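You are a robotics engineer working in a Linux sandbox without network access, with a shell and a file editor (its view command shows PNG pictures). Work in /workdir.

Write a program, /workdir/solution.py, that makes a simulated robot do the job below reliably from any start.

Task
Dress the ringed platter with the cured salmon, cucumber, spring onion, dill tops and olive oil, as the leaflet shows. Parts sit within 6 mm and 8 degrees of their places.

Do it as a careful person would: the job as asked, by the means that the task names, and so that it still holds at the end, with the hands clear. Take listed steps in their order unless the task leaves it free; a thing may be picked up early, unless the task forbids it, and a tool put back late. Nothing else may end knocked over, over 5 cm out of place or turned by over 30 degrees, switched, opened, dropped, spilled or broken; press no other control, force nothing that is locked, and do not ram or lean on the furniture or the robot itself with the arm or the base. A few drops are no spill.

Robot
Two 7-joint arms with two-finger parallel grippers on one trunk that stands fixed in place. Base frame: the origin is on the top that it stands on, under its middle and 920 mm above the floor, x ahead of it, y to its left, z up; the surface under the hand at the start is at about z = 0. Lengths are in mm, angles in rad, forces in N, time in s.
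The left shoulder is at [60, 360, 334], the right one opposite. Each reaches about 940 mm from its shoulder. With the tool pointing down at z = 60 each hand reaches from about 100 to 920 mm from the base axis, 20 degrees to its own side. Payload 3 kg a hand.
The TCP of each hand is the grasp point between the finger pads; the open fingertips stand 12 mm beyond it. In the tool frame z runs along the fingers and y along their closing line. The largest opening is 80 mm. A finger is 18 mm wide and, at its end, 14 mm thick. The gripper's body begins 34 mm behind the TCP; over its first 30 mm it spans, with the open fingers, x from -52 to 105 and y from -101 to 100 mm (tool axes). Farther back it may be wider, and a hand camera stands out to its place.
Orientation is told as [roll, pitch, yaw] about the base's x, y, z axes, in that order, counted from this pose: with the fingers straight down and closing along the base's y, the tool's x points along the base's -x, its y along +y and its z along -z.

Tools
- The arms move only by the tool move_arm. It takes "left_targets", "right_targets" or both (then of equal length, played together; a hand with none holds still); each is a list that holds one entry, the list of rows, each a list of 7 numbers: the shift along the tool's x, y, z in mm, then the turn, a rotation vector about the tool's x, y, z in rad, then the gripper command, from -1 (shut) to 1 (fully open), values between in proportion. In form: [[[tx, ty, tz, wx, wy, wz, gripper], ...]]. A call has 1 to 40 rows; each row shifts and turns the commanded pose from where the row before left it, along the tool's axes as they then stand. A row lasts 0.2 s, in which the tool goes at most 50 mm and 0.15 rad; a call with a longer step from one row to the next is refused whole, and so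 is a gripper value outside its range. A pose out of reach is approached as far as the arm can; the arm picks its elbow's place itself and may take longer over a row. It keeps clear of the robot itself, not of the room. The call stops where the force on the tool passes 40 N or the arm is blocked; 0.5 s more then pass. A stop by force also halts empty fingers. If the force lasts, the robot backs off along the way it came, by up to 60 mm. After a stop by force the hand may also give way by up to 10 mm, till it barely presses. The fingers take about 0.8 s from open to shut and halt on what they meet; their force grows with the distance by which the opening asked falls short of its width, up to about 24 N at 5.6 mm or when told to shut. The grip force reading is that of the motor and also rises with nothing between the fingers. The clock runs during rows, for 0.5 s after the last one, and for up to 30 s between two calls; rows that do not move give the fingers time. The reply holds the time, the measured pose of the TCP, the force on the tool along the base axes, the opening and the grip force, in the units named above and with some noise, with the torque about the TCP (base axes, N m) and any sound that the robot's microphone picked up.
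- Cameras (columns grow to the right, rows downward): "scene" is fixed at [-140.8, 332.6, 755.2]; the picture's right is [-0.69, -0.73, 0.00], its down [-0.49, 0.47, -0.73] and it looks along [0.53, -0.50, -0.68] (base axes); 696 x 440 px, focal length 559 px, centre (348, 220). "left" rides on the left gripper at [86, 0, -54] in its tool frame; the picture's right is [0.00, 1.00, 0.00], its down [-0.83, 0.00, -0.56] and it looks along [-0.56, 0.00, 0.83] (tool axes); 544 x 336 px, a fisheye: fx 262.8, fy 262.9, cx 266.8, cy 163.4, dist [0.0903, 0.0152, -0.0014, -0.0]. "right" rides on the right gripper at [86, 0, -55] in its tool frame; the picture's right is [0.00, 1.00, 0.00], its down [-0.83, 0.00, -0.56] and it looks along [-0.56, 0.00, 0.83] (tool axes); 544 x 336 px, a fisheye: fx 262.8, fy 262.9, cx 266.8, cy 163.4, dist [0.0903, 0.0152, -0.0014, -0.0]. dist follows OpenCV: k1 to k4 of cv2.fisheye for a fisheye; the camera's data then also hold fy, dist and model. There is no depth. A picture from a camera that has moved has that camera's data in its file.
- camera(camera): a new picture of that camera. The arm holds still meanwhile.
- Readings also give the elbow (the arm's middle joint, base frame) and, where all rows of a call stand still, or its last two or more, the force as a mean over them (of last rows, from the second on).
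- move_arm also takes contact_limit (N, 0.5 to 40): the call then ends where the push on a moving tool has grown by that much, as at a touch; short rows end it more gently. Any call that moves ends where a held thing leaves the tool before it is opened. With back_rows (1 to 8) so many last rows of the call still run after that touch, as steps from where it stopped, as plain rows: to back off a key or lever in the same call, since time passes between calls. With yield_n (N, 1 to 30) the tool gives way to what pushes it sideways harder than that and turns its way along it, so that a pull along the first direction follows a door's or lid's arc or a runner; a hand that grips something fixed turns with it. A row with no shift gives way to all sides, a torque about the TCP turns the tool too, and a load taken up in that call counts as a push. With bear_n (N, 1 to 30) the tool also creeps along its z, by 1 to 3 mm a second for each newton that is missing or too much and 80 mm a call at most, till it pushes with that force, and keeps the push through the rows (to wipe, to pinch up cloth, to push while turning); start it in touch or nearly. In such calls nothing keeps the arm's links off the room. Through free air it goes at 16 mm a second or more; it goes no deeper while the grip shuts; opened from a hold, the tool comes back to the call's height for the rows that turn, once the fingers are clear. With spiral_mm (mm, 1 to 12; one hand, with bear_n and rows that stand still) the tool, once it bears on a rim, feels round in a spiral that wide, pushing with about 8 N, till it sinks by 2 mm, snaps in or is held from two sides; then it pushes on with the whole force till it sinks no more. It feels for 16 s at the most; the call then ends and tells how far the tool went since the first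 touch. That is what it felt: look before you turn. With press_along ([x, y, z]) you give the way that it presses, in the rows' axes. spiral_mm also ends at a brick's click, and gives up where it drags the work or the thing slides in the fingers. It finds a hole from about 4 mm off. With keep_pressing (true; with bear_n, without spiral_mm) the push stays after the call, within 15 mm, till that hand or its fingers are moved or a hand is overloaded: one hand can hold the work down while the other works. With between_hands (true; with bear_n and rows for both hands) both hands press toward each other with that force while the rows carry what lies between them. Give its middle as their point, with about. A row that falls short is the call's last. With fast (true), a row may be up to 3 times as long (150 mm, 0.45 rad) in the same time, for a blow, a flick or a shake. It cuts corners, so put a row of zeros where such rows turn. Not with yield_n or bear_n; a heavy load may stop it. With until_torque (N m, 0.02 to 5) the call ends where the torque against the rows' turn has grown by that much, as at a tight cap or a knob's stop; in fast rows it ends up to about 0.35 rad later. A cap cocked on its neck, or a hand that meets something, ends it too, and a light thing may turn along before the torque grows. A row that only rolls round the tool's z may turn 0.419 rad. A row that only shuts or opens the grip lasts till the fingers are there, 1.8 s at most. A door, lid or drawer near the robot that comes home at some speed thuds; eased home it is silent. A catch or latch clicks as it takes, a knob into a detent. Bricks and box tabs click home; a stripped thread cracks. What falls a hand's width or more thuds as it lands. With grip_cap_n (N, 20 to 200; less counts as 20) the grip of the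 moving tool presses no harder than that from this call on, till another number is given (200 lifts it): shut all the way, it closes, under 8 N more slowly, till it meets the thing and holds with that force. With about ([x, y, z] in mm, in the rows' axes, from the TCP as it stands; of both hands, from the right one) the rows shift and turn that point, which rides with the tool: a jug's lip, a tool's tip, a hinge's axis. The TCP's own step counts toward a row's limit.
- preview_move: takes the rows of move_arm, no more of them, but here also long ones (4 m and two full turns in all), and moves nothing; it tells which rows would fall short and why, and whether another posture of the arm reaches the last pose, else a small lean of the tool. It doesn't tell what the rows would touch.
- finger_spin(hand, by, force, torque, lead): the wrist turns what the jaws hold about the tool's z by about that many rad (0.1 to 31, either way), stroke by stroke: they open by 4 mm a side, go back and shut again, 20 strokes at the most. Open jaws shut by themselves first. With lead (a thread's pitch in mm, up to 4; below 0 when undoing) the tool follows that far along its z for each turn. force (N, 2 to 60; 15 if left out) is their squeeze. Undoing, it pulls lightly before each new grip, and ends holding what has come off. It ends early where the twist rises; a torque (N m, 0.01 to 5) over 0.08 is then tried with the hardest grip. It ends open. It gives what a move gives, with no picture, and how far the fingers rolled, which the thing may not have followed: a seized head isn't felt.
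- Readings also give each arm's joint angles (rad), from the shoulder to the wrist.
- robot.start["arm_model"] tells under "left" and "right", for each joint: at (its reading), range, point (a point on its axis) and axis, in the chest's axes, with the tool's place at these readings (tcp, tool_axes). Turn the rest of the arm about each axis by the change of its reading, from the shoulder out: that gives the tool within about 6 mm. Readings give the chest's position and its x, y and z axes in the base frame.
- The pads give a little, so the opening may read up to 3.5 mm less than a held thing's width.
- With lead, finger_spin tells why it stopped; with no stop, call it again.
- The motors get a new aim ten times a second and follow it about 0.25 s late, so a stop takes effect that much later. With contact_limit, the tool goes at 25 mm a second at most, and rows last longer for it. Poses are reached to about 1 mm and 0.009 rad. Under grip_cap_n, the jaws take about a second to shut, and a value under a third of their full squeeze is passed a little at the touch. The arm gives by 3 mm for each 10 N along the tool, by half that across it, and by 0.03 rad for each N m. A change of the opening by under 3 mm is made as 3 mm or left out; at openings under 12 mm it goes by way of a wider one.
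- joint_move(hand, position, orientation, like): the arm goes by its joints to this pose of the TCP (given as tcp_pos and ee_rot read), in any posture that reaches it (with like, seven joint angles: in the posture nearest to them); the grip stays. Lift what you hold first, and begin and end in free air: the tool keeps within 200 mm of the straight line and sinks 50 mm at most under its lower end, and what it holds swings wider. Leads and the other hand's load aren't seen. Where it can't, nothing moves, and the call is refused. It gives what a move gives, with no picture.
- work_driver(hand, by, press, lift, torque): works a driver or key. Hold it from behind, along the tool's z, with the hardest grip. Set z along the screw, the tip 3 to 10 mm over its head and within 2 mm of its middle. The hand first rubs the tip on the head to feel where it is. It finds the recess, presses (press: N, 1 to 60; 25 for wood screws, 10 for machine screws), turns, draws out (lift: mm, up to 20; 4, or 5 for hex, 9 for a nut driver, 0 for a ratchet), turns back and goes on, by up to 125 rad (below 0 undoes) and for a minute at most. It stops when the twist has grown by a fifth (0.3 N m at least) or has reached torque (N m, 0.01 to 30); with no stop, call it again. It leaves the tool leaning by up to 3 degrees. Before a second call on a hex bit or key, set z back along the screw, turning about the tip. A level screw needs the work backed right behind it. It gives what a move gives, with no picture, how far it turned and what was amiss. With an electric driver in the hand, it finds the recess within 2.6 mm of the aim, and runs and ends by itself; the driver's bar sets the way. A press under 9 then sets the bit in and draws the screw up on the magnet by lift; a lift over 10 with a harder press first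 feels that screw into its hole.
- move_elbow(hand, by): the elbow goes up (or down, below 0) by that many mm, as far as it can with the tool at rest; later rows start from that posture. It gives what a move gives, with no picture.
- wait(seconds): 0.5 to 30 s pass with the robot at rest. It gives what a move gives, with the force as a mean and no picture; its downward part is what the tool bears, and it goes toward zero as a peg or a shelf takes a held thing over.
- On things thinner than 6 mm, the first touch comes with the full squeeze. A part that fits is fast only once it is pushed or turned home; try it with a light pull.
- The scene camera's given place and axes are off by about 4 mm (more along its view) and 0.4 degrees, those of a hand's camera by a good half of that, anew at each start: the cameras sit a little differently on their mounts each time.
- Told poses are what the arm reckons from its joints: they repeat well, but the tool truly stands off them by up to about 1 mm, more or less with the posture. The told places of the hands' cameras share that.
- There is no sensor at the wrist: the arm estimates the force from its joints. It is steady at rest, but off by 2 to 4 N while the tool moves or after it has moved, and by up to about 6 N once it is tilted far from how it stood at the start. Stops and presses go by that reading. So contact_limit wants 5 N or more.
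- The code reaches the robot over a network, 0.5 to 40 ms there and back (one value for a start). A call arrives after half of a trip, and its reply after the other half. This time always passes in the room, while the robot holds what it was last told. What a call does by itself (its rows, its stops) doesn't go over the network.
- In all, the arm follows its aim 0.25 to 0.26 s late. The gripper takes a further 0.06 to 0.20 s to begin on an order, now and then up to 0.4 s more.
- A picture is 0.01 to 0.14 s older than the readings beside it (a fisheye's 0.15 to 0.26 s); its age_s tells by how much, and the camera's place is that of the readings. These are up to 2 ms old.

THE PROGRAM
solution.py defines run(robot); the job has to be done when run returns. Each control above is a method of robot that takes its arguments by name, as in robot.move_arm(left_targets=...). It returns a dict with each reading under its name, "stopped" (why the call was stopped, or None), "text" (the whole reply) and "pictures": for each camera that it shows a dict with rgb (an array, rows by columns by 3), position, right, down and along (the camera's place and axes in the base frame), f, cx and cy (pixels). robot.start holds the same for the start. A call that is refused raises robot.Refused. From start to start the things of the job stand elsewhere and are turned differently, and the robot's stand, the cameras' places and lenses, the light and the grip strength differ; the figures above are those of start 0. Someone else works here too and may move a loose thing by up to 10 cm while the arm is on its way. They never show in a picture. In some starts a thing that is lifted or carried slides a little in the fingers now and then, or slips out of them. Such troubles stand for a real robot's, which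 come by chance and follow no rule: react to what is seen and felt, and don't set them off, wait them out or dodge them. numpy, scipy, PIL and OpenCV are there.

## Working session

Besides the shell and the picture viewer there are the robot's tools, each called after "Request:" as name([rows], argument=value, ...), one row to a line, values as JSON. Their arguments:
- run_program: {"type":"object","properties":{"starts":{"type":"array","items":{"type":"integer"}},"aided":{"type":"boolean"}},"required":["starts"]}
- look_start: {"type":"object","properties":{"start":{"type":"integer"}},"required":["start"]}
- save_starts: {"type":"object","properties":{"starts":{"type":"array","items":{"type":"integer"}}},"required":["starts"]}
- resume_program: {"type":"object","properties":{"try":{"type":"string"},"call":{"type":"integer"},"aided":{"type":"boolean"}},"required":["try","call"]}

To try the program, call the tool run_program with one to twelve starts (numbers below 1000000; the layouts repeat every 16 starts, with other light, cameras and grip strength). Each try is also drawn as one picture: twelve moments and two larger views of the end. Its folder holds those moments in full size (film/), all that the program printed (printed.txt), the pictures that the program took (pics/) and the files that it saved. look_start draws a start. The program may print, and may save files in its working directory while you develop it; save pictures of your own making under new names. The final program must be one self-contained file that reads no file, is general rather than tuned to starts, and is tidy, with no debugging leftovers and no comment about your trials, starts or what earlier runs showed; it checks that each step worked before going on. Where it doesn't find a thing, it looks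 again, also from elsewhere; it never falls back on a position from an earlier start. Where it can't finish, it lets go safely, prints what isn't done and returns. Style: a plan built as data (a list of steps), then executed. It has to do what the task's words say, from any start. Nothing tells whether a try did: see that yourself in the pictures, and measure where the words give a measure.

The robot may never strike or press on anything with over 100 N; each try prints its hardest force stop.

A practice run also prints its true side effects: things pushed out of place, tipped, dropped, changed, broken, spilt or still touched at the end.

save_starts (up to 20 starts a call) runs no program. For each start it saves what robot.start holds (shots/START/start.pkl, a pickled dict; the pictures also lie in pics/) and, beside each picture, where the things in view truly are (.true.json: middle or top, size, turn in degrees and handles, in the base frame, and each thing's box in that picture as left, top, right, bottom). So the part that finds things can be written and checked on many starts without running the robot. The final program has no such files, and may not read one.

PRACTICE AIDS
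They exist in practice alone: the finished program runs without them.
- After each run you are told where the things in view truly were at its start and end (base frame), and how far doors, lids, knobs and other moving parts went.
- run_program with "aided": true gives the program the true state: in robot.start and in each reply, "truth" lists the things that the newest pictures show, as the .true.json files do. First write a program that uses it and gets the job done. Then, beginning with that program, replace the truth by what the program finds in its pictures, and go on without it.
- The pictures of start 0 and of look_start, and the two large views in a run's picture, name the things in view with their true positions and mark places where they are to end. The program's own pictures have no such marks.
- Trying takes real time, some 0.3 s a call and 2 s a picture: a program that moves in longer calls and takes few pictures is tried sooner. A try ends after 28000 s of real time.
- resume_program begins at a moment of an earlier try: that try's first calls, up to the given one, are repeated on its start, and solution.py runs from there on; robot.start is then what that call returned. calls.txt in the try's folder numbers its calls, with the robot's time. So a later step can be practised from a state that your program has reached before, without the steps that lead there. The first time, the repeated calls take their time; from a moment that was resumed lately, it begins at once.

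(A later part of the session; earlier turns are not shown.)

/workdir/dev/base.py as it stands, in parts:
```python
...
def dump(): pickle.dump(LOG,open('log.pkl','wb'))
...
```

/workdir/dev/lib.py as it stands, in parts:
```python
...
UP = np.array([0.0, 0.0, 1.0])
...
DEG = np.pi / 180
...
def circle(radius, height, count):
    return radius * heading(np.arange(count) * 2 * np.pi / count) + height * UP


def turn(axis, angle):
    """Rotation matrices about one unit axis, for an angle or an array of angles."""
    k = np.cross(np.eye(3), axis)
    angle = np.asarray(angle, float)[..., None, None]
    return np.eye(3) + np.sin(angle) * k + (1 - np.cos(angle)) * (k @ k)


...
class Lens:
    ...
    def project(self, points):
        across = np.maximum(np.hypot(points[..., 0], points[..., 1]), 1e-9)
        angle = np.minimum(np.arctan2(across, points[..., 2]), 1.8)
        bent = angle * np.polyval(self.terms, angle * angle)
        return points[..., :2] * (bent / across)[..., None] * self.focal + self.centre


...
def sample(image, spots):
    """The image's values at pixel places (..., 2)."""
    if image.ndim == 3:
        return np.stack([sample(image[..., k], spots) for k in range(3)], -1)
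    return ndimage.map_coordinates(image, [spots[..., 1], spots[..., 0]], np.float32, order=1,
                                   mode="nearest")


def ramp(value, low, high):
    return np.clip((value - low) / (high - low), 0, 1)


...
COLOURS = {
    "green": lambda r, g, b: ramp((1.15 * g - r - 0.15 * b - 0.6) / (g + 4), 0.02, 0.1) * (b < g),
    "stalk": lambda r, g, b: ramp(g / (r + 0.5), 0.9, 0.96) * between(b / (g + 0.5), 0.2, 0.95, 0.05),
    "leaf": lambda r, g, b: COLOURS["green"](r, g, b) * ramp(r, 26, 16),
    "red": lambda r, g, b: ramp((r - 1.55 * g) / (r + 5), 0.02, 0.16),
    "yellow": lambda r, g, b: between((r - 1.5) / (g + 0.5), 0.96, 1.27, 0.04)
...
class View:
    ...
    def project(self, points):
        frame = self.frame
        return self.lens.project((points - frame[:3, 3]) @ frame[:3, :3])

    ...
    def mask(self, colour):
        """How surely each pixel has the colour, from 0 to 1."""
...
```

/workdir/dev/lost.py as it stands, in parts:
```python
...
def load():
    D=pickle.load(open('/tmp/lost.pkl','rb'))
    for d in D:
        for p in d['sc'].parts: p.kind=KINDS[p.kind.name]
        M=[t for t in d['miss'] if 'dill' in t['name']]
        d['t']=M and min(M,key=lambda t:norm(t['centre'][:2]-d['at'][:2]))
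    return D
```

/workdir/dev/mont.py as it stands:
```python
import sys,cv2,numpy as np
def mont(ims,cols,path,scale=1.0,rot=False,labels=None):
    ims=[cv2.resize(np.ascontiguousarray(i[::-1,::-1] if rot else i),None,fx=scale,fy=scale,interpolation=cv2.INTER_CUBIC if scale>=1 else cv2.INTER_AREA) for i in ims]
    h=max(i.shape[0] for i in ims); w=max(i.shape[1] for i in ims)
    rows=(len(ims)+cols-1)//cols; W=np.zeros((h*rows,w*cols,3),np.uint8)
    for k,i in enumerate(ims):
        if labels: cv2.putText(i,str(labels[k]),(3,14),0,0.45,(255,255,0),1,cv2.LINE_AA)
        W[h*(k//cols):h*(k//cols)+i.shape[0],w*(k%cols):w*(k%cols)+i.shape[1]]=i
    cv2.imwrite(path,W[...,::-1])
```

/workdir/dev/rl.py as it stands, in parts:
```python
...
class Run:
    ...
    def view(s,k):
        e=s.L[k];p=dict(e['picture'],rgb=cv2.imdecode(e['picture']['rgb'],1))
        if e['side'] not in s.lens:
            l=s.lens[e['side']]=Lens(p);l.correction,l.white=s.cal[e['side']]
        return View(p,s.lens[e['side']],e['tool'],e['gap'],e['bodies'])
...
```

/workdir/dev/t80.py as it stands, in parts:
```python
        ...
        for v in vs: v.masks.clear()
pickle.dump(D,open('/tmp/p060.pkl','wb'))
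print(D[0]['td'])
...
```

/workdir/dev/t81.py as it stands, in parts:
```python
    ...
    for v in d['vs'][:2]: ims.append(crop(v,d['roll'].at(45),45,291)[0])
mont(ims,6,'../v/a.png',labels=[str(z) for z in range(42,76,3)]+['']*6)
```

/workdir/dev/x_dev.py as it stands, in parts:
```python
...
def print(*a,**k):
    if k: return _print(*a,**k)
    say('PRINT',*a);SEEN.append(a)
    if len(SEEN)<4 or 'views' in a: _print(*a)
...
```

Request:
run_program(starts=[205,207,209,211,213,214,216,218], aided=true)

```text
start 205: the program ran to its end; ended at 2152 s after 1626 calls; force stops 0; side effects: none; picture: runs/061_start205/film.png
truly, at the start (base frame, mm): ringed platter middle [350.0, -120.0, 7.0], turned -90.0 degrees; cucumber cup middle [212.0, 159.0, 21.0], turned -90.0 degrees; salmon roll middle [183.0, -313.0, 23.0], turned -119.0 degrees; dill top middle [596.0, 86.0, 6.0], turned 79.0 degrees; cucumber ribbon curl middle [420.0, 134.0, 14.0], turned 51.0 degrees; spring onion brush middle [495.0, 138.0, 37.0], turned -90.0 degrees; cucumber cup middle [212.0, 95.0, 21.0], turned -65.0 degrees; salmon roll middle [426.0, -305.0, 15.0], turned 102.0 degrees; dill top middle [339.0, 148.0, 6.0], turned 43.0 degrees; cucumber ribbon curl middle [394.0, 53.0, 14.0], turned -173.0 degrees; spring onion brush middle [495.0, 74.0, 37.0], turned -90.0 degrees; cucumber cup middle [189.0, -72.0, 13.0], turned -80.0 degrees; salmon roll middle [512.0, -102.0, 15.0], turned 33.0 degrees; dill top middle [612.0, 193.0, 6.0], turned 138.0 degrees; cucumber ribbon curl middle [320.0, 43.0, 18.0], turned -99.0 degrees; spring onion brush middle [495.0, 10.0, 37.0], turned -90.0 degrees
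truly, at the end (base frame, mm): ringed platter middle [350.0, -120.0, 7.0], turned -90.0 degrees; cucumber cup middle [318.0, -179.0, 22.0], turned -119.0 degrees; salmon roll middle [317.0, -179.0, 33.0], turned -175.0 degrees; dill top middle [416.0, -115.0, 52.0], turned -171.0 degrees; cucumber ribbon curl middle [385.0, -179.0, 23.0], turned 33.0 degrees; spring onion brush middle [385.0, -180.0, 41.0], turned -115.0 degrees; cucumber cup middle [319.0, -62.0, 22.0], turned -93.0 degrees; salmon roll middle [319.0, -63.0, 33.0], turned 149.0 degrees; dill top middle [317.0, -67.0, 54.0], turned -123.0 degrees; cucumber ribbon curl middle [384.0, -62.0, 23.0], turned -146.0 degrees; spring onion brush middle [282.0, -121.0, 41.0], turned -92.0 degrees; cucumber cup middle [420.0, -120.0, 22.0], turned -139.0 degrees; salmon roll middle [419.0, -120.0, 33.0], turned 68.0 degrees; dill top middle [315.0, -173.0, 54.0], turned 169.0 degrees; cucumber ribbon curl middle [282.0, -121.0, 23.0], turned -91.0 degrees; spring onion brush middle [383.0, -62.0, 41.0], turned -72.0 degrees
truly, parts that move: top end island unit drawer slides from 0 (shut) to 475 (open) mm: 0 at the start, 0 to 0 on the way, 0 at the end
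285 views 2311 s

start 207: the program ran to its end; ended at 2142 s after 1601 calls; force stops 0; side effects: none; picture: runs/061_start207/film.png
truly, at the start (base frame, mm): ringed platter middle [350.0, -120.0, 7.0], turned -90.0 degrees; cucumber cup middle [212.0, 159.0, 21.0], turned -90.0 degrees; salmon roll middle [489.0, -283.0, 15.0], turned -1.0 degrees; dill top middle [593.0, 116.0, 6.0], turned 75.0 degrees; cucumber ribbon curl middle [280.0, 130.0, 22.0], turned -177.0 degrees; spring onion brush middle [498.0, 138.0, 37.0], turned -89.0 degrees; cucumber cup middle [386.0, 153.0, 13.0], turned 90.0 degrees; salmon roll middle [260.0, -343.0, 23.0], turned -169.0 degrees; dill top middle [397.0, 70.0, 6.0], turned 69.0 degrees; cucumber ribbon curl middle [180.0, -173.0, 14.0], turned 61.0 degrees; spring onion brush middle [499.0, 74.0, 37.0], turned -89.0 degrees; cucumber cup middle [187.0, 45.0, 21.0], turned 44.0 degrees; salmon roll middle [444.0, -300.0, 15.0], turned 175.0 degrees; dill top middle [525.0, -221.0, 6.0], turned -118.0 degrees; cucumber ribbon curl middle [312.0, 47.0, 20.0], turned -11.0 degrees; spring onion brush middle [501.0, 10.0, 37.0], turned -89.0 degrees
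truly, at the end (base frame, mm): ringed platter middle [350.0, -120.0, 7.0], turned -90.0 degrees; cucumber cup middle [319.0, -179.0, 22.0], turned -134.0 degrees; salmon roll middle [419.0, -119.0, 33.0], turned 26.0 degrees; dill top middle [312.0, -177.0, 53.0], turned -145.0 degrees; cucumber ribbon curl middle [384.0, -178.0, 23.0], turned 157.0 degrees; spring onion brush middle [385.0, -178.0, 41.0], turned -121.0 degrees; cucumber cup middle [420.0, -119.0, 22.0], turned 14.0 degrees; salmon roll middle [318.0, -180.0, 33.0], turned 93.0 degrees; dill top middle [312.0, -63.0, 53.0], turned -94.0 degrees; cucumber ribbon curl middle [283.0, -120.0, 23.0], turned -100.0 degrees; spring onion brush middle [282.0, -120.0, 41.0], turned -74.0 degrees; cucumber cup middle [318.0, -60.0, 22.0], turned -49.0 degrees; salmon roll middle [318.0, -61.0, 33.0], turned -161.0 degrees; dill top middle [415.0, -121.0, 54.0], turned -161.0 degrees; cucumber ribbon curl middle [384.0, -62.0, 23.0], turned 53.0 degrees; spring onion brush middle [384.0, -63.0, 41.0], turned -84.0 degrees
281 views 2312 s

start 209: the program ran to its end; ended at 2174 s after 1661 calls; force stops 0; side effects: none; picture: runs/061_start209/film.png
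truly, at the start (base frame, mm): ringed platter middle [350.0, -120.0, 7.0], turned -90.0 degrees; cucumber cup middle [175.0, -95.0, 13.0], turned -100.0 degrees; salmon roll middle [248.0, -438.0, 15.0], turned 76.0 degrees; dill top middle [548.0, 189.0, 6.0], turned 168.0 degrees; cucumber ribbon curl middle [273.0, 159.0, 22.0], turned -90.0 degrees; spring onion brush middle [495.0, 138.0, 37.0], turned -90.0 degrees; cucumber cup middle [190.0, 149.0, 21.0], turned -101.0 degrees; salmon roll middle [203.0, -200.0, 15.0], turned -179.0 degrees; dill top middle [393.0, 139.0, 6.0], turned 6.0 degrees; cucumber ribbon curl middle [337.0, 94.0, 14.0], turned -174.0 degrees; spring onion brush middle [495.0, 74.0, 37.0], turned -90.0 degrees; cucumber cup middle [420.0, 41.0, 13.0], turned -56.0 degrees; salmon roll middle [242.0, -323.0, 23.0], turned -83.0 degrees; dill top middle [512.0, -203.0, 6.0], turned -102.0 degrees; cucumber ribbon curl middle [378.0, -281.0, 22.0], turned 80.0 degrees; spring onion brush middle [495.0, 10.0, 37.0], turned -90.0 degrees
truly, at the end (base frame, mm): ringed platter middle [350.0, -120.0, 7.0], turned -90.0 degrees; cucumber cup middle [318.0, -61.0, 22.0], turned 174.0 degrees; salmon roll middle [317.0, -180.0, 33.0], turned -113.0 degrees; dill top middle [312.0, -176.0, 53.0], turned -143.0 degrees; cucumber ribbon curl middle [385.0, -179.0, 23.0], turned -151.0 degrees; spring onion brush middle [384.0, -178.0, 41.0], turned -114.0 degrees; cucumber cup middle [319.0, -179.0, 22.0], turned -133.0 degrees; salmon roll middle [419.0, -119.0, 33.0], turned -157.0 degrees; dill top middle [311.0, -59.0, 53.0], turned -131.0 degrees; cucumber ribbon curl middle [383.0, -62.0, 23.0], turned 169.0 degrees; spring onion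 brush middle [281.0, -120.0, 41.0], turned -93.0 degrees; cucumber cup middle [420.0, -120.0, 22.0], turned -48.0 degrees; salmon roll middle [317.0, -61.0, 33.0], turned 14.0 degrees; dill top middle [416.0, -121.0, 54.0], turned -159.0 degrees; cucumber ribbon curl middle [281.0, -120.0, 23.0], turned 59.0 degrees; spring onion brush middle [384.0, -61.0, 41.0], turned -100.0 degrees
293 views 2290 s

start 211: the program ran to its end; ended at 1947 s after 1519 calls; force stops 0; side effects: none; picture: runs/061_start211/film.png
truly, at the start (base frame, mm): ringed platter middle [346.0, -125.0, 7.0], turned -90.0 degrees; cucumber cup middle [424.0, 61.0, 13.0], turned 153.0 degrees; salmon roll middle [481.0, -317.0, 15.0], turned -171.0 degrees; dill top middle [588.0, 167.0, 6.0], turned -166.0 degrees; cucumber ribbon curl middle [432.0, 153.0, 14.0], turned -95.0 degrees; spring onion brush middle [495.0, 138.0, 37.0], turned -90.0 degrees; cucumber cup middle [212.0, 95.0, 21.0], turned -65.0 degrees; salmon roll middle [235.0, -407.0, 23.0], turned 20.0 degrees; dill top middle [359.0, 98.0, 6.0], turned -152.0 degrees; cucumber ribbon curl middle [313.0, 158.0, 19.0], turned -178.0 degrees; spring onion brush middle [495.0, 74.0, 37.0], turned -90.0 degrees; cucumber cup middle [212.0, 31.0, 21.0], turned -40.0 degrees; salmon roll middle [316.0, -367.0, 23.0], turned -130.0 degrees; dill top middle [356.0, 30.0, 6.0], turned -147.0 degrees; cucumber ribbon curl middle [175.0, -90.0, 14.0], turned -85.0 degrees; spring onion brush middle [495.0, 10.0, 37.0], turned -90.0 degrees
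truly, at the end (base frame, mm): ringed platter middle [346.0, -125.0, 7.0], turned -90.0 degrees; cucumber cup middle [417.0, -124.0, 22.0], turned 170.0 degrees; salmon roll middle [417.0, -124.0, 33.0], turned -171.0 degrees; dill top middle [313.0, -186.0, 54.0], turned -138.0 degrees; cucumber ribbon curl middle [382.0, -183.0, 23.0], turned -101.0 degrees; spring onion brush middle [381.0, -183.0, 41.0], turned -92.0 degrees; cucumber cup middle [316.0, -182.0, 22.0], turned 60.0 degrees; salmon roll middle [315.0, -184.0, 33.0], turned 123.0 degrees; dill top middle [309.0, -65.0, 53.0], turned -131.0 degrees; cucumber ribbon curl middle [279.0, -124.0, 23.0], turned 36.0 degrees; spring onion brush middle [279.0, -124.0, 41.0], turned -86.0 degrees; cucumber cup middle [314.0, -66.0, 22.0], turned -39.0 degrees; salmon roll middle [315.0, -67.0, 33.0], turned 138.0 degrees; dill top middle [414.0, -125.0, 54.0], turned -159.0 degrees; cucumber ribbon curl middle [379.0, -64.0, 23.0], turned 154.0 degrees; spring onion brush middle [380.0, -64.0, 41.0], turned -83.0 degrees
the olive oil dish on the middle ring: the olive oil dish is not where it was
the dill top on ring 5: it has shifted in the fingers
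281 views 2077 s

start 213: the program ran to its end; ended at 2151 s after 1680 calls; force stops 0; side effects: none; picture: runs/061_start213/film.png
truly, at the start (base frame, mm): ringed platter middle [350.0, -120.0, 7.0], turned -90.0 degrees; cucumber cup middle [363.0, 144.0, 13.0], turned 175.0 degrees; salmon roll middle [179.0, -99.0, 15.0], turned 8.0 degrees; dill top middle [428.0, 150.0, 6.0], turned -105.0 degrees; cucumber ribbon curl middle [409.0, 71.0, 14.0], turned 41.0 degrees; spring onion brush middle [495.0, 138.0, 37.0], turned -90.0 degrees; cucumber cup middle [191.0, 129.0, 21.0], turned 127.0 degrees; salmon roll middle [176.0, -186.0, 15.0], turned -40.0 degrees; dill top middle [591.0, 118.0, 6.0], turned 120.0 degrees; cucumber ribbon curl middle [273.0, 95.0, 22.0], turned -20.0 degrees; spring onion brush middle [495.0, 74.0, 37.0], turned -90.0 degrees; cucumber cup middle [212.0, 31.0, 21.0], turned -40.0 degrees; salmon roll middle [514.0, -208.0, 15.0], turned 169.0 degrees; dill top middle [443.0, -309.0, 6.0], turned -94.0 degrees; cucumber ribbon curl middle [273.0, 31.0, 22.0], turned 50.0 degrees; spring onion brush middle [495.0, 10.0, 37.0], turned -90.0 degrees
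truly, at the end (base frame, mm): ringed platter middle [350.0, -120.0, 7.0], turned -90.0 degrees; cucumber cup middle [319.0, -61.0, 22.0], turned -141.0 degrees; salmon roll middle [318.0, -62.0, 33.0], turned 117.0 degrees; dill top middle [312.0, -61.0, 53.0], turned -154.0 degrees; cucumber ribbon curl middle [384.0, -61.0, 23.0], turned 72.0 degrees; spring onion brush middle [385.0, -178.0, 41.0], turned -123.0 degrees; cucumber cup middle [319.0, -180.0, 22.0], turned 92.0 degrees; salmon roll middle [318.0, -179.0, 33.0], turned -21.0 degrees; dill top middle [314.0, -179.0, 54.0], turned 178.0 degrees; cucumber ribbon curl middle [384.0, -178.0, 23.0], turned -73.0 degrees; spring onion brush middle [281.0, -120.0, 41.0], turned -110.0 degrees; cucumber cup middle [421.0, -120.0, 22.0], turned -64.0 degrees; salmon roll middle [421.0, -121.0, 33.0], turned 178.0 degrees; dill top middle [417.0, -117.0, 54.0], turned -150.0 degrees; cucumber ribbon curl middle [282.0, -120.0, 23.0], turned -10.0 degrees; spring onion brush middle [386.0, -61.0, 41.0], turned -105.0 degrees
293 views 2292 s

start 214: the program ran to its end; ended at 2124 s after 1636 calls; force stops 0; side effects: none; picture: runs/061_start214/film.png
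truly, at the start (base frame, mm): ringed platter middle [350.0, -320.0, 7.0], turned -90.0 degrees; cucumber cup middle [193.0, -296.0, 13.0], turned -80.0 degrees; salmon roll middle [304.0, -565.0, 23.0], turned 128.0 degrees; dill top middle [425.0, -144.0, 6.0], turned -48.0 degrees; cucumber ribbon curl middle [357.0, -138.0, 14.0], turned -79.0 degrees; spring onion brush middle [509.0, -48.0, 37.0], turned -89.0 degrees; salmon roll middle [186.0, -406.0, 15.0], turned -117.0 degrees; dill top middle [433.0, -51.0, 6.0], turned 95.0 degrees; cucumber ribbon curl middle [342.0, -58.0, 14.0], turned 106.0 degrees; spring onion brush middle [510.0, -112.0, 37.0], turned -89.0 degrees; cucumber cup middle [174.0, -162.0, 20.0], turned -74.0 degrees; salmon roll middle [495.0, -596.0, 15.0], turned -75.0 degrees; dill top middle [527.0, -269.0, 6.0], turned 154.0 degrees; cucumber ribbon curl middle [273.0, -169.0, 22.0], turned 50.0 degrees; spring onion brush middle [511.0, -176.0, 37.0], turned -89.0 degrees; olive oil dish middle [468.0, -498.0, 14.0], turned -144.0 degrees
truly, at the end (base frame, mm): ringed platter middle [350.0, -320.0, 7.0], turned -90.0 degrees; cucumber cup middle [319.0, -379.0, 22.0], turned -111.0 degrees; salmon roll middle [319.0, -263.0, 33.0], turned -167.0 degrees; dill top middle [422.0, -324.0, 54.0], turned -76.0 degrees; cucumber ribbon curl middle [384.0, -262.0, 23.0], turned -112.0 degrees; spring onion brush middle [384.0, -378.0, 41.0], turned -113.0 degrees; cucumber cup middle [319.0, -262.0, 22.0], turned 93.0 degrees; salmon roll middle [421.0, -321.0, 33.0], turned -66.0 degrees; dill top middle [319.0, -266.0, 54.0], turned -108.0 degrees; cucumber ribbon curl middle [384.0, -378.0, 23.0], turned 82.0 degrees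; spring onion brush middle [282.0, -320.0, 41.0], turned -84.0 degrees; cucumber cup middle [420.0, -320.0, 22.0], turned -65.0 degrees; salmon roll middle [318.0, -380.0, 33.0], turned 142.0 degrees; dill top middle [314.0, -375.0, 53.0], turned -156.0 degrees; cucumber ribbon curl middle [282.0, -320.0, 23.0], turned 7.0 degrees; spring onion brush middle [384.0, -261.0, 41.0], turned -83.0 degrees
the cucumber cup on ring 1: the right arm refused a move: it found no way there; nothing moved
the cucumber cup on ring 5: the right arm refused a move: it found no way there; nothing moved
the dill top on ring 1: the fingers met something on their way to the dill top
286 views 2294 s

start 216: the program ran to its end; ended at 2156 s after 1625 calls; force stops 0; side effects: none; picture: runs/061_start216/film.png
truly, at the start (base frame, mm): ringed platter middle [350.0, -170.0, 7.0], turned -90.0 degrees; cucumber cup middle [203.0, 76.0, 21.0], turned 11.0 degrees; salmon roll middle [191.0, -461.0, 19.0], turned -120.0 degrees; dill top middle [512.0, -97.0, 6.0], turned 22.0 degrees; cucumber ribbon curl middle [620.0, 89.0, 14.0], turned 120.0 degrees; spring onion brush middle [498.0, 112.0, 37.0], turned -88.0 degrees; cucumber cup middle [425.0, -1.0, 13.0], turned 41.0 degrees; salmon roll middle [510.0, -307.0, 15.0], turned 73.0 degrees; dill top middle [391.0, 90.0, 6.0], turned 115.0 degrees; cucumber ribbon curl middle [304.0, 36.0, 22.0], turned -94.0 degrees; spring onion brush middle [500.0, 48.0, 37.0], turned -88.0 degrees; cucumber cup middle [175.0, -147.0, 13.0], turned -26.0 degrees; salmon roll middle [454.0, -426.0, 15.0], turned 60.0 degrees; dill top middle [501.0, -185.0, 6.0], turned -20.0 degrees; cucumber ribbon curl middle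 [188.0, -270.0, 14.0], turned -155.0 degrees; spring onion brush middle [503.0, -16.0, 37.0], turned -88.0 degrees
truly, at the end (base frame, mm): ringed platter middle [350.0, -170.0, 7.0], turned -90.0 degrees; cucumber cup middle [316.0, -228.0, 22.0], turned 145.0 degrees; salmon roll middle [316.0, -228.0, 33.0], turned -155.0 degrees; dill top middle [312.0, -111.0, 53.0], turned -111.0 degrees; cucumber ribbon curl middle [385.0, -228.0, 23.0], turned 46.0 degrees; spring onion brush middle [385.0, -228.0, 41.0], turned -115.0 degrees; cucumber cup middle [421.0, -168.0, 22.0], turned 34.0 degrees; salmon roll middle [419.0, -169.0, 33.0], turned 81.0 degrees; dill top middle [310.0, -225.0, 53.0], turned -154.0 degrees; cucumber ribbon curl middle [384.0, -111.0, 23.0], turned -101.0 degrees; spring onion brush middle [285.0, -171.0, 41.0], turned 76.0 degrees; cucumber cup middle [319.0, -111.0, 22.0], turned 135.0 degrees; salmon roll middle [318.0, -112.0, 33.0], turned 121.0 degrees; dill top middle [415.0, -170.0, 54.0], turned -162.0 degrees; cucumber ribbon curl middle [283.0, -171.0, 23.0], turned -50.0 degrees; spring onion brush middle [384.0, -110.0, 41.0], turned -103.0 degrees
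289 views 2274 s

start 218: the program ran to its end; ended at 2190 s after 1651 calls; force stops 1, the hardest at 40 N; side effects: none; picture: runs/061_start218/film.png
truly, at the start (base frame, mm): ringed platter middle [350.0, -120.0, 7.0], turned -90.0 degrees; cucumber cup middle [269.0, 145.0, 21.0], turned 144.0 degrees; salmon roll middle [500.0, -215.0, 15.0], turned -93.0 degrees; dill top middle [624.0, 143.0, 6.0], turned -67.0 degrees; cucumber ribbon curl middle [348.0, 132.0, 14.0], turned 114.0 degrees; spring onion brush middle [506.0, 143.0, 37.0], turned -88.0 degrees; cucumber cup middle [168.0, 8.0, 18.0], turned 116.0 degrees; salmon roll middle [354.0, -317.0, 23.0], turned 174.0 degrees; dill top middle [418.0, 125.0, 6.0], turned 13.0 degrees; cucumber ribbon curl middle [516.0, -99.0, 14.0], turned 142.0 degrees; spring onion brush middle [509.0, 79.0, 37.0], turned -88.0 degrees; cucumber cup middle [186.0, -146.0, 13.0], turned -37.0 degrees; salmon roll middle [490.0, -288.0, 15.0], turned -11.0 degrees; dill top middle [403.0, 64.0, 6.0], turned -83.0 degrees; cucumber ribbon curl middle [271.0, 55.0, 22.0], turned 34.0 degrees; spring onion brush middle [511.0, 15.0, 37.0], turned -88.0 degrees
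truly, at the end (base frame, mm): ringed platter middle [350.0, -120.0, 7.0], turned -90.0 degrees; cucumber cup middle [319.0, -179.0, 22.0], turned 115.0 degrees; salmon roll middle [419.0, -120.0, 33.0], turned -78.0 degrees; dill top middle [317.0, -182.0, 54.0], turned -139.0 degrees; cucumber ribbon curl middle [384.0, -179.0, 23.0], turned 62.0 degrees; spring onion brush middle [384.0, -178.0, 41.0], turned -102.0 degrees; cucumber cup middle [318.0, -61.0, 22.0], turned 15.0 degrees; salmon roll middle [319.0, -61.0, 33.0], turned -162.0 degrees; dill top middle [312.0, -60.0, 53.0], turned -135.0 degrees; cucumber ribbon curl middle [384.0, -61.0, 23.0], turned 171.0 degrees; spring onion brush middle [284.0, -119.0, 41.0], turned -82.0 degrees; cucumber cup middle [421.0, -120.0, 22.0], turned 53.0 degrees; salmon roll middle [319.0, -179.0, 33.0], turned 15.0 degrees; dill top middle [416.0, -121.0, 54.0], turned -161.0 degrees; cucumber ribbon curl middle [283.0, -119.0, 23.0], turned -41.0 degrees; spring onion brush middle [385.0, -61.0, 41.0], turned -72.0 degrees
289 views 2310 s
```

```bash
cd /workdir/dev; cat > s6.py <<'E'
import re,glob,sys
for f in sorted(glob.glob(f'/workdir/runs/{sys.argv[1]}*/dev.txt')):
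    out=[]
    for l in open(f):
        l=re.sub(r' +',' ',l).replace('[ ','[')
        if 'release' in l and 'before' in prev: out.append('\n ')
        prev=l
        if m:=re.search(r'FORCED (\S+)',l): out.append('F'+m[1])
        if (m:=re.search(r'raise (\S+)',l)) and m[1]!='5.0': out.append('R%+g'%float(m[1]))
        if m:=re.search(r'after d T(\d+) .*? m(\S+) .* dir (\S+) spin \[(.*)\]',l): out.append(f'(T{m[1]} m{float(m[2]):.0f}@{m[3]} s{m[4]})')
        if 'STOP' in l and '40' in l: out.append(l.strip())
    print(f.split('/')[-2],' '.join(out))
E
python3 s6.py 061; grep -n -B8 -A6 -E "force on|40 N|passed" ../runs/061_start218/dev.txt | cut -c1-180 | head -50
```

```text
061_start205 
  (T5 m1@-15 s-1) F180 (T5 m15@-172 s0) R-2 (T6 m13@-114 s6) R-2 (T7 m8@-134 s8) R-2 (T7 m11@-119 s9) R-1 (T8 m11@-107 s9) 
  (T3 m2@-58 s-1) F0 (T9 m4@3 s10) R-1 (T9 m6@108 s15) F0 (T9 m4@56 s11) R+0 (T9 m8@99 s17) R-2 (T9 m10@121 s18) R+2 (T8 m6@92 s17) 
  (T7 m6@-43 s0) F0 (T9 m4@22 s6) R+0 (T8 m6@106 s16) F120 (T9 m3@93 s28) R+0 (T9 m6@111 s25) F-120 (T9 m12@-143 s18) R-2 (T9 m13@-141 s18) R+0 (T4 m7@-83 s19)
061_start207 
  (T2 m0@180 s0) F-120 (T9 m6@-134 s6) R+1 (T8 m3@-54 s8) F60 (T9 m8@43 s17) R-1 (T9 m9@93 s19) R+1 (T9 m8@85 s20) R+1 (T9 m9@89 s19) 
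  (T2 m0@109 s-1) F-120 (T9 m16@-107 s-3) R+0 (T7 m12@-100 s-2) R+0 (T8 m14@-105 s5) R-1 (T8 m16@-120 s12) R+2 (T8 m9@-93 s15) 
  (T2 m0@149 s-2) F-60 (T9 m6@-91 s0) R+0 (T9 m7@-93 s3) R+2 (T9 m7@-85 s4) F0 (T9 m5@-63 s4) R-2 (T9 m11@-128 s5) R+1 (T8 m7@-94 s4)
061_start209 
  (T7 m6@36 s-1) F120 (T9 m6@106 s1) R-1 (T8 m5@67 s5) F-60 (T9 m9@-42 s6) R+2 (T8 m7@-73 s7) F120 (T9 m7@117 s8) R+0 (T8 m5@88 s12) F180 (T9 m7@138 s20) R+1 (T8 m5@78 s21) 
  (T4 m1@-32 s-1) F-60 (T9 m7@-51 s-1) R-1 (T8 m13@-94 s1) R-2 (T8 m15@-106 s4) R+1 (T8 m11@-102 s7) R+0 (T8 m13@-96 s8) 
  (T4 m0@-100 s0) F60 (T9 m3@65 s0) R-1 (T8 m4@96 s4) F0 (T9 m5@47 s12) R+2 (T9 m6@78 s17) F180 (T8 m12@166 s18) R+0 (T7 m7@102 s20) F-60 (T9 m5@-54 s26) R+1 (T9 m6@-69 s27)
061_start211 
  (T2 m0@180 s0) F60 (T9 m8@51 s0) R+2 (T9 m9@69 s5) R+2 (T8 m8@72 s9) R+2 (T8 m8@79 s16) R+0 (T9 m12@105 s21) 
  (T2 m0@140 s0) F-120 (T8 m17@-100 s-4) R-1 (T8 m14@-100 s-2) R-2 (T7 m9@-114 s4) R+0 (T7 m12@-95 s8) R-1 (T8 m14@-106 s9) 
  (T1 m0@158 s4) F60 (T9 m3@65 s9) R+2 (T9 m9@81 s15) R-2 (T9 m12@115 s18) R-2 (T9 m12@109 s20) R-1 (T9 m12@105 s20)
061_start213 
  (T5 m3@9 s0) F0 (T9 m9@0 s6) R+0 (T8 m5@80 s13) F-60 (T9 m8@-37 s18) R+1 (T7 m5@-54 s21) F-120 (T8 m5@-92 s22) R+0 (T8 m5@-62 s24) F-120 (T8 m8@-118 s31) R+0 (T7 m5@-66 s30) 
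  (T2 m0@140 s-1) F120 (T8 m7@126 s-13) R+2 (T9 m0@140 s-13) F-120 (T8 m18@-117 s-23) R-1 (T8 m13@-82 s-22) R+1 (T9 m12@-79 s-18) R+1 (T9 m12@-73 s-14) 
  (T4 m0@-160 s0) F120 (T9 m8@126 s1) R-1 (T9 m6@99 s3) F0 (T9 m2@40 s14) R-2 (T9 m9@109 s19) R+0 (T8 m6@95 s18) F0 (T9 m4@45 s14) R+0 (T9 m6@92 s18)
061_start214 
  (T2 m2@17 s-1) F120 (T9 m11@108 s8) R+1 (T9 m9@88 s13) R+0 (T8 m9@94 s17) R-2 (T8 m11@111 s20) R-1 (T8 m12@107 s23) 
  (T1 m0@130 s0) F0 (T9 m6@49 s8) R+1 (T9 m10@83 s14) R+0 (T9 m13@97 s18) R-2 (T9 m11@108 s20) R+0 (T8 m12@104 s22) 
  (T3 m0@160 s0) F-60 (T9 m9@-55 s-1) R+2 (T9 m10@-91 s2) R+2 (T9 m9@-80 s3) R+0 (T8 m10@-96 s4) R-2 (T9 m13@-116 s4)
061_start216 
  (T5 m5@100 s-1) F180 (T8 m12@148 s14) R-2 (T9 m9@107 s16) R+0 (T8 m8@94 s19) R+0 (T8 m8@87 s18) R+1 (T9 m7@77 s17) 
  (T3 m0@120 s-1) F-120 (T9 m9@-107 s0) R+2 (T9 m6@-95 s8) F0 (T9 m3@-60 s8) R+0 (T8 m8@-110 s9) R-1 (T9 m11@-120 s9) R-1 (T9 m12@-119 s9) 
  (T1 m0@159 s-1) F60 (T9 m5@52 s1) R+1 (T8 m5@65 s5) F-60 (T9 m6@-48 s-1) R+0 (T9 m12@-103 s2) R+1 (T9 m11@-98 s5) R+2 (T8 m8@-87 s5)
061_start218 382 v60 STOP move_arm row 2 (right hand): the force on the tool passed its limit at 40 
  (T1 m2@23 s-1) F-60 (T9 m7@-47 s4) R+0 (T8 m5@-91 s5) F60 (T9 m10@40 s10) R-1 (T8 m11@107 s19) R-1 (T9 m9@108 s20) R+2 (T9 m9@77 s19) 
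  (T3 m1@-21 s-1) F-120 (T9 m16@-100 s-1) R+0 (T9 m14@-86 s1) R+0 (T8 m15@-88 s3) R-1 (T8 m14@-99 s5) R+2 (T9 m14@-79 s5) 
  (T1 m0@149 s-1) F-60 (T9 m4@-70 s-2) R+1 (T9 m4@-79 s3) F0 (T9 m3@-43 s7) R+1 (T9 m3@-81 s6) F120 (T9 m15@112 s6) R-1 (T8 m11@97 s8) R-2 (T9 m13@95 s10)
32-   327 v52 == the cucumber cup on ring 5
33-   342 v55 inspect  cup [268.5 146.2  21. ] t0 | err [-0.5  1.2  0. ] T0 n 16
34-   342 v55 plan right Seat cost 0.0 lean 0 axis -0 h 21 off 0 w 46.0
35-   355 v56  fit grip moved [ 0.5 -2.   0. ] 0 deg a0.78  cup [269.  144.2  21. ] t0 | err [ 0.  -0.8  0. ] T0
36-   358 v56 move short [ 0.1  0.6 -0.6] F 0.1
37-   362 v56 squeeze ask 43.0 gap 44.9 F 8.7
38-   374 v58  fit measure_load moved [-0.7 -0.6  0.5] 0 deg a0.75  cup [ 315.8 -178.3   78.9] t0 | err [-1.2 -0.3  0.9] T0 [0.1 0.8 0.3] [-0.2 -0.4  0. ]
39-   379 v60  fit measure_load moved [-1.  -0.1  0.3] 0 deg a0.83  cup [ 315.6 -179.    33.3] t0 | err [-1.4  0.   0.3] T0 [0.3 0.6 0.4] [-0.1 -0.5 -0.2]
40:   382 v60   STOP move_arm row 2 (right hand): the force on the tool passed its limit at 40
41-   389 v62  fit measure_seated moved [-0.5  0.6  0. ] 0 deg a0.81  cup [ 315.3 -178.4   21.9] t0 | err [-0.7  0.6 -0.1] T0 [0.  0.6 0.2] [-0.1 -0.4 -0.1]
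42-   389 v62 == the cucumber curl on ring 2
43-   405 v65 inspect curl [516.4 -98.7  13.5] t0 | err [ 0.4  0.3 -0.5] T0 n 16
44-   405 v65 plan right Seat cost 0.4 lean -6 axis -6 h 23 off 0 w 44.5
45-   412 v66  fit grip moved [-0.7 -0.2  0. ] 0 deg a0.87 curl [515.7 -98.9  13.5] t0 | err [-0.3  0.1 -0.5] T0
46-   416 v66 move short [-0.8  0.1 -0.1] F 0.1
--
53-   466 v75 inspect curl [271.4  54.5  21.5] t0 | err [ 0.4 -0.5 -0.5] T0 n 16
54-   466 v75 plan right Seat cost 0.3 lean 0 axis -0 h 20 off 0 w 44.5
55-   473 v76  fit grip moved [-0.6 -0.9 -0. ] 0 deg a0.88 curl [270.8  53.7  21.5] t0 | err [-0.2 -1.3 -0.5] T0
56-   477 v76 move short [ 1.2  0.1 -0.1] F 0.0
57-   480 v76 move short [-0.5  0.1  0.6] F 0.2
58-   480 v76 squeeze ask 40.7 gap 42.8 F 8.2
59-   493 v78  fit measure_load moved [-0.7  0.3 -0. ] 0 deg a0.71 curl [ 281.3 -118.6   78.6] t0 | err [-1.7  0.4  0.6] T0 [0.2 0.2 0.5] [-0.6 -0.  -0.2]
60-   499 v80  fit measure_load moved [-1.4 -0.4  1.6] 0 deg a0.67 curl [ 279.4 -119.1   35.2] t0 | err [-2.6 -0.1  2.2] T0 [0.1 0.3 0.7] [-0.5 -0.  -0.2]
61:   502 v80   STOP move_arm row 3 (right hand): the force on the tool changed by as much as 
62-   510 v82  fit measure_seated moved [ 0.4 -0.1  0. ] 0 deg a0.78 curl [ 282.4 -119.4   22.3] t0 | err [-0.6 -0.4 -0.7] T0 [0.1 0.3 0.4] [-0.5  0.  -0. ]
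63-   510 v82 == the cucumber curl on ring 6
64-   527 v85 inspect curl [347.4 133.1  13.5] t0 | err [-0.6  1.1 -0.5] T0 n 16
65-   527 v85 plan right Seat cost 0.3 lean -0 axis 0 h 20 off 0 w 44.5
66-   538 v86  fit grip moved [ 0.6 -1.5  0. ] 0 deg a0.89 curl [347.9 131.6  13.5] t0 | err [-0.1 -0.4 -0.5] T0
67-   542 v86 move short [-0.6 -0.4  0.6] F 0.2
--
130-   932 v149 inspect rush [504.8 143.9  37. ] t0 | err [-1.2  0.9  0. ] T0 n 16
131-   932 v149 plan right Seat cost 0.0 lean -0 axis 0 h 48 off 0 w 12.8
132-   943 v150  fit grip moved [-0.6 -1.1  0. ] 0 deg a0.58 rush [504.2 142.7  37. ] t0 | err [-1.8 -0.3  0. ] T0
133-   948 v150 move short [ 0.8  0.  -0.4] F 0.0
134-   951 v150 squeeze ask 10.5 gap 11.6 F 5.8
135-   964 v152  fit measure_load moved [-1.2  0.   1. ] 0 deg a0.84 rush [ 381.8 -178.6   97.4] t1 | err [-2.2  0.4  0.4] T0 [0.2 0.  0.3] [ 0.4 -1.1  0.4]
136-   968 v154  fit measure_load moved [ 0.4  0.3 -0.6] 2 deg a0.84 rush [ 383.7 -178.4   75.5] t2 | err [-2.3  0.6  0.5] T1 [ 0.1 -0.   0.4] [ 0.4 -1.1  0.5]
137-   974 v156  fit measure_load moved [ 1.2 -0.8  0. ] 5 deg a0.78 rush [ 384.  -180.    61.9] t4 | err [-1.  -1.   0.9] T1 [ 0.1 -0.   0.2] [ 0.5 -1.1  0.6]
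138:   976 v156   STOP move_arm row 5 (right hand): the force on the tool changed by as much as 
139-   984 v158  fit measure_seated moved [-3.5  0.8  0. ] 0 deg a0.72 rush [ 380.9 -178.8   41.4] t5 | err [-3.1 -0.8  0.4] T0 [-0.1 -0.2  0.4] [ 0.4 -1.1  0.4]
140-   984 v158 == the dill top on ring 1
141-   996 v161  fit measure_seated moved [-1.3  0.4 -0. ] 0 deg a0.60 roll [ 421.1 -119.7   32.8] t0 | err [-0.9  0.3 -0.2] T0 [-0.1 -0.2  0.4] [ 0.4 -1.1  0.4]
142-  1007 v164 inspect  top [404.3  63.9   8.7] t79 | err [ 1.3 -0.1  2.7] T78 n 16
143-  1007 v164 plan right StopoverFalse cost 5.7 lean 0 axis 79 h 58 off 2 w 34.8
144-  1016 v165  fit grip moved [-1.4 -0.7 -0. ] 0 deg a0.91  top [402.9  63.2   8.7] t79 | err [-0.1 -0.8  2.7] T78
--
258-  1835 v249 squeeze ask 31.8 gap 32.0 F 0.1
259-  1837 v249 squeeze ask 31.2 gap 31.3 F 0.8
```

```bash
cd /workdir/dev; export OMP_NUM_THREADS=1; sed -e "s/060/061/g" -e '/^print(D\[0\]/,$d' t80.py > /tmp/t80b.py; PYTHONPATH=. python3 /tmp/t80b.py; cat > t83.py <<'E'
from rl import *
import matplotlib; matplotlib.use('Agg'); import matplotlib.pyplot as plt
E
python3 t83.py; cat > t83.py <<'E'
from rl import *
D=pickle.load(open('/tmp/p060.pkl','rb'))+pickle.load(open('/tmp/p061.pkl','rb'))
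COLOURS['dill']=lambda r,g,b: ramp((g-1.6*r+0.45*b)/(g+3),0.12,0.26)*(b<0.9*g)
COLOURS['dill2']=lambda r,g,b: ramp((g-1.6*r+0.45*b)/(g+3),-0.02,0.12)*(b<0.9*g)*ramp(r,40,25)
offsets = np.mgrid[-22:23, -22:23, 44:66].reshape(3, -1).T
ims=[];CS=('leaf','dill','dill2');H={c:[] for c in CS}
for d in D:
    roll=d['roll'];y=d['td']['yaw']*DEG
    for c in CS:
        leaves = np.prod([sample(view.mask(c), view.project(roll.foot + offsets)) for view in d['vs']], 0)
        H[c].append(turn(UP,-y)@(leaves @ offsets / (leaves.sum() + 1)))
    for v in d['vs']: v.masks.clear()
pickle.dump((H,[{k:v for k,v in d.items() if k not in('vs','sc')} for d in D]),open('/tmp/H.pkl','wb'))
for c in CS:
    im=np.full((600,600,3),255,np.uint8)
    for r in (1,125,250): cv2.circle(im,(300,300),r,(180,180,180))
    for d,h in zip(D,H[c]):
        t=d['td']['tilt'];cv2.putText(im,str(t),(int(296+25*h[0]),int(304-25*h[1])),0,.45,(255,0,0) if t>7 else (0,0,255) if t>5 else (0,130,0),1)
    ims.append(im)
mont(ims,3,'../v/a.png',labels=list(CS))
E
python3 t83.py
```

```text
Traceback (most recent call last):
  File "/tmp/t80b.py", line 1, in <module>
    from rl import *
  File "/workdir/dev/rl.py", line 2, in <module>
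    import pickle,glob,numpy as np,cv2,lib
ModuleNotFoundError: No module named 'cv2'
Traceback (most recent call last):
  File "/workdir/dev/t83.py", line 2, in <module>
    import matplotlib; matplotlib.use('Agg'); import matplotlib.pyplot as plt
    ^^^^^^^^^^^^^^^^^
ModuleNotFoundError: No module named 'matplotlib'
Traceback (most recent call last):
  File "/workdir/dev/t83.py", line 2, in <module>
    D=pickle.load(open('/tmp/p060.pkl','rb'))+pickle.load(open('/tmp/p061.pkl','rb'))
                                                          ~~~~^^^^^^^^^^^^^^^^^^^^^^
FileNotFoundError: [Errno 2] No such file or directory: '/tmp/p061.pkl'
```

View /workdir/v/a.png

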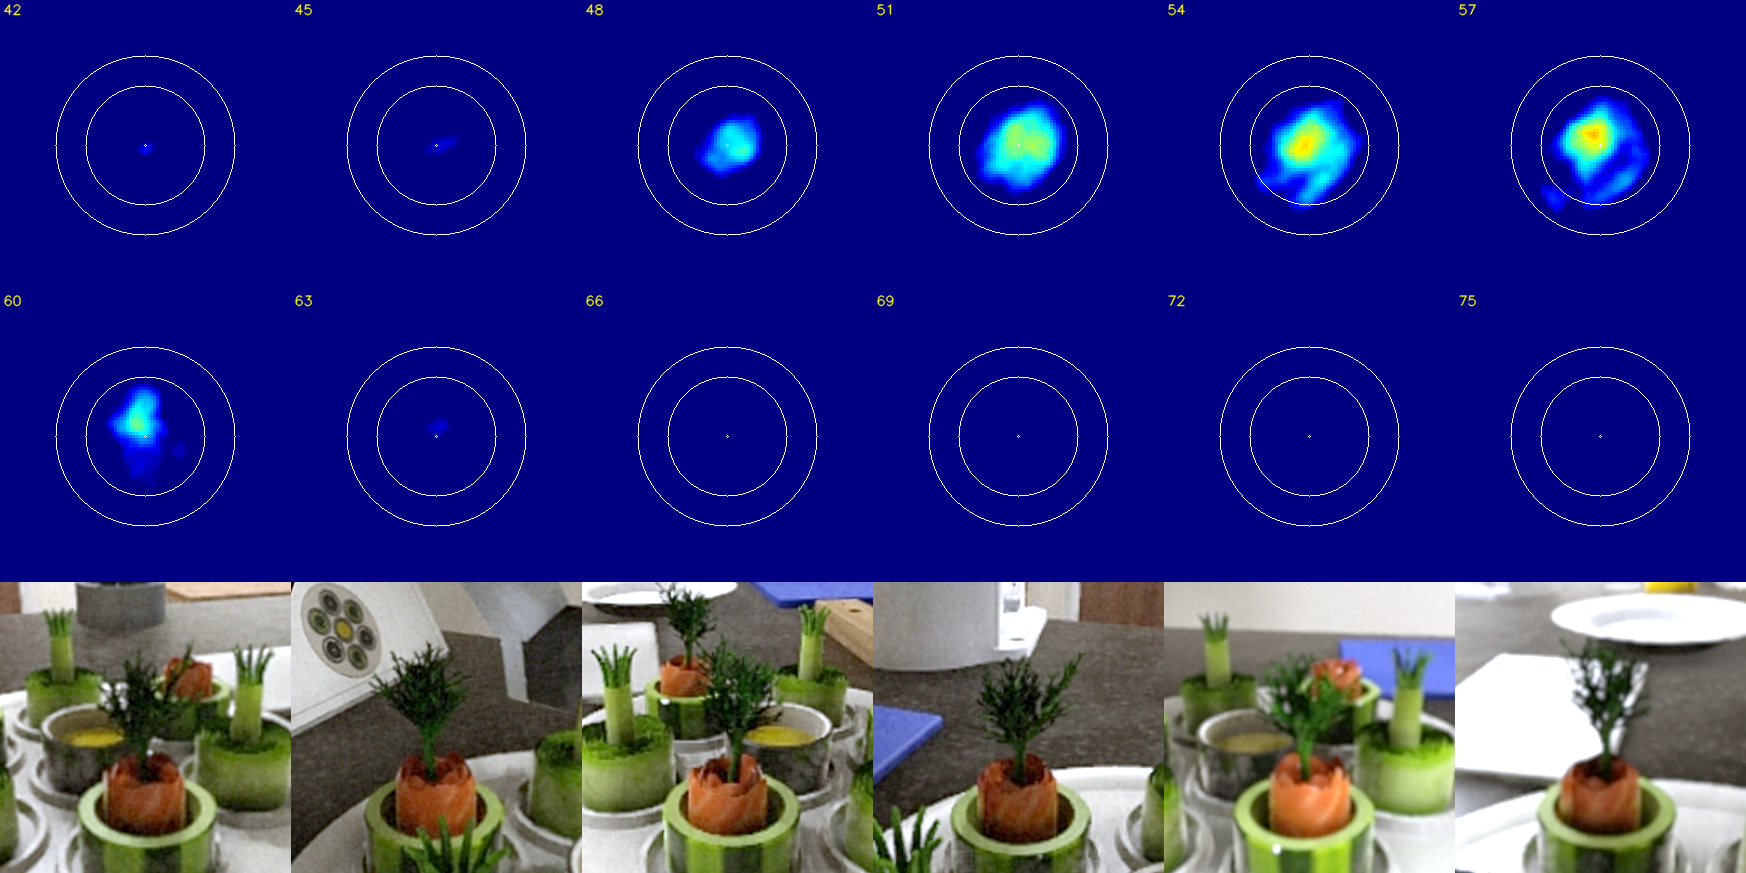

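```bash
cd /workdir/dev; export OMP_NUM_THREADS=1; cp /tmp/t80b.py t80b.py; python3 t80b.py && python3 t83.py
```

```text
(no output)
```

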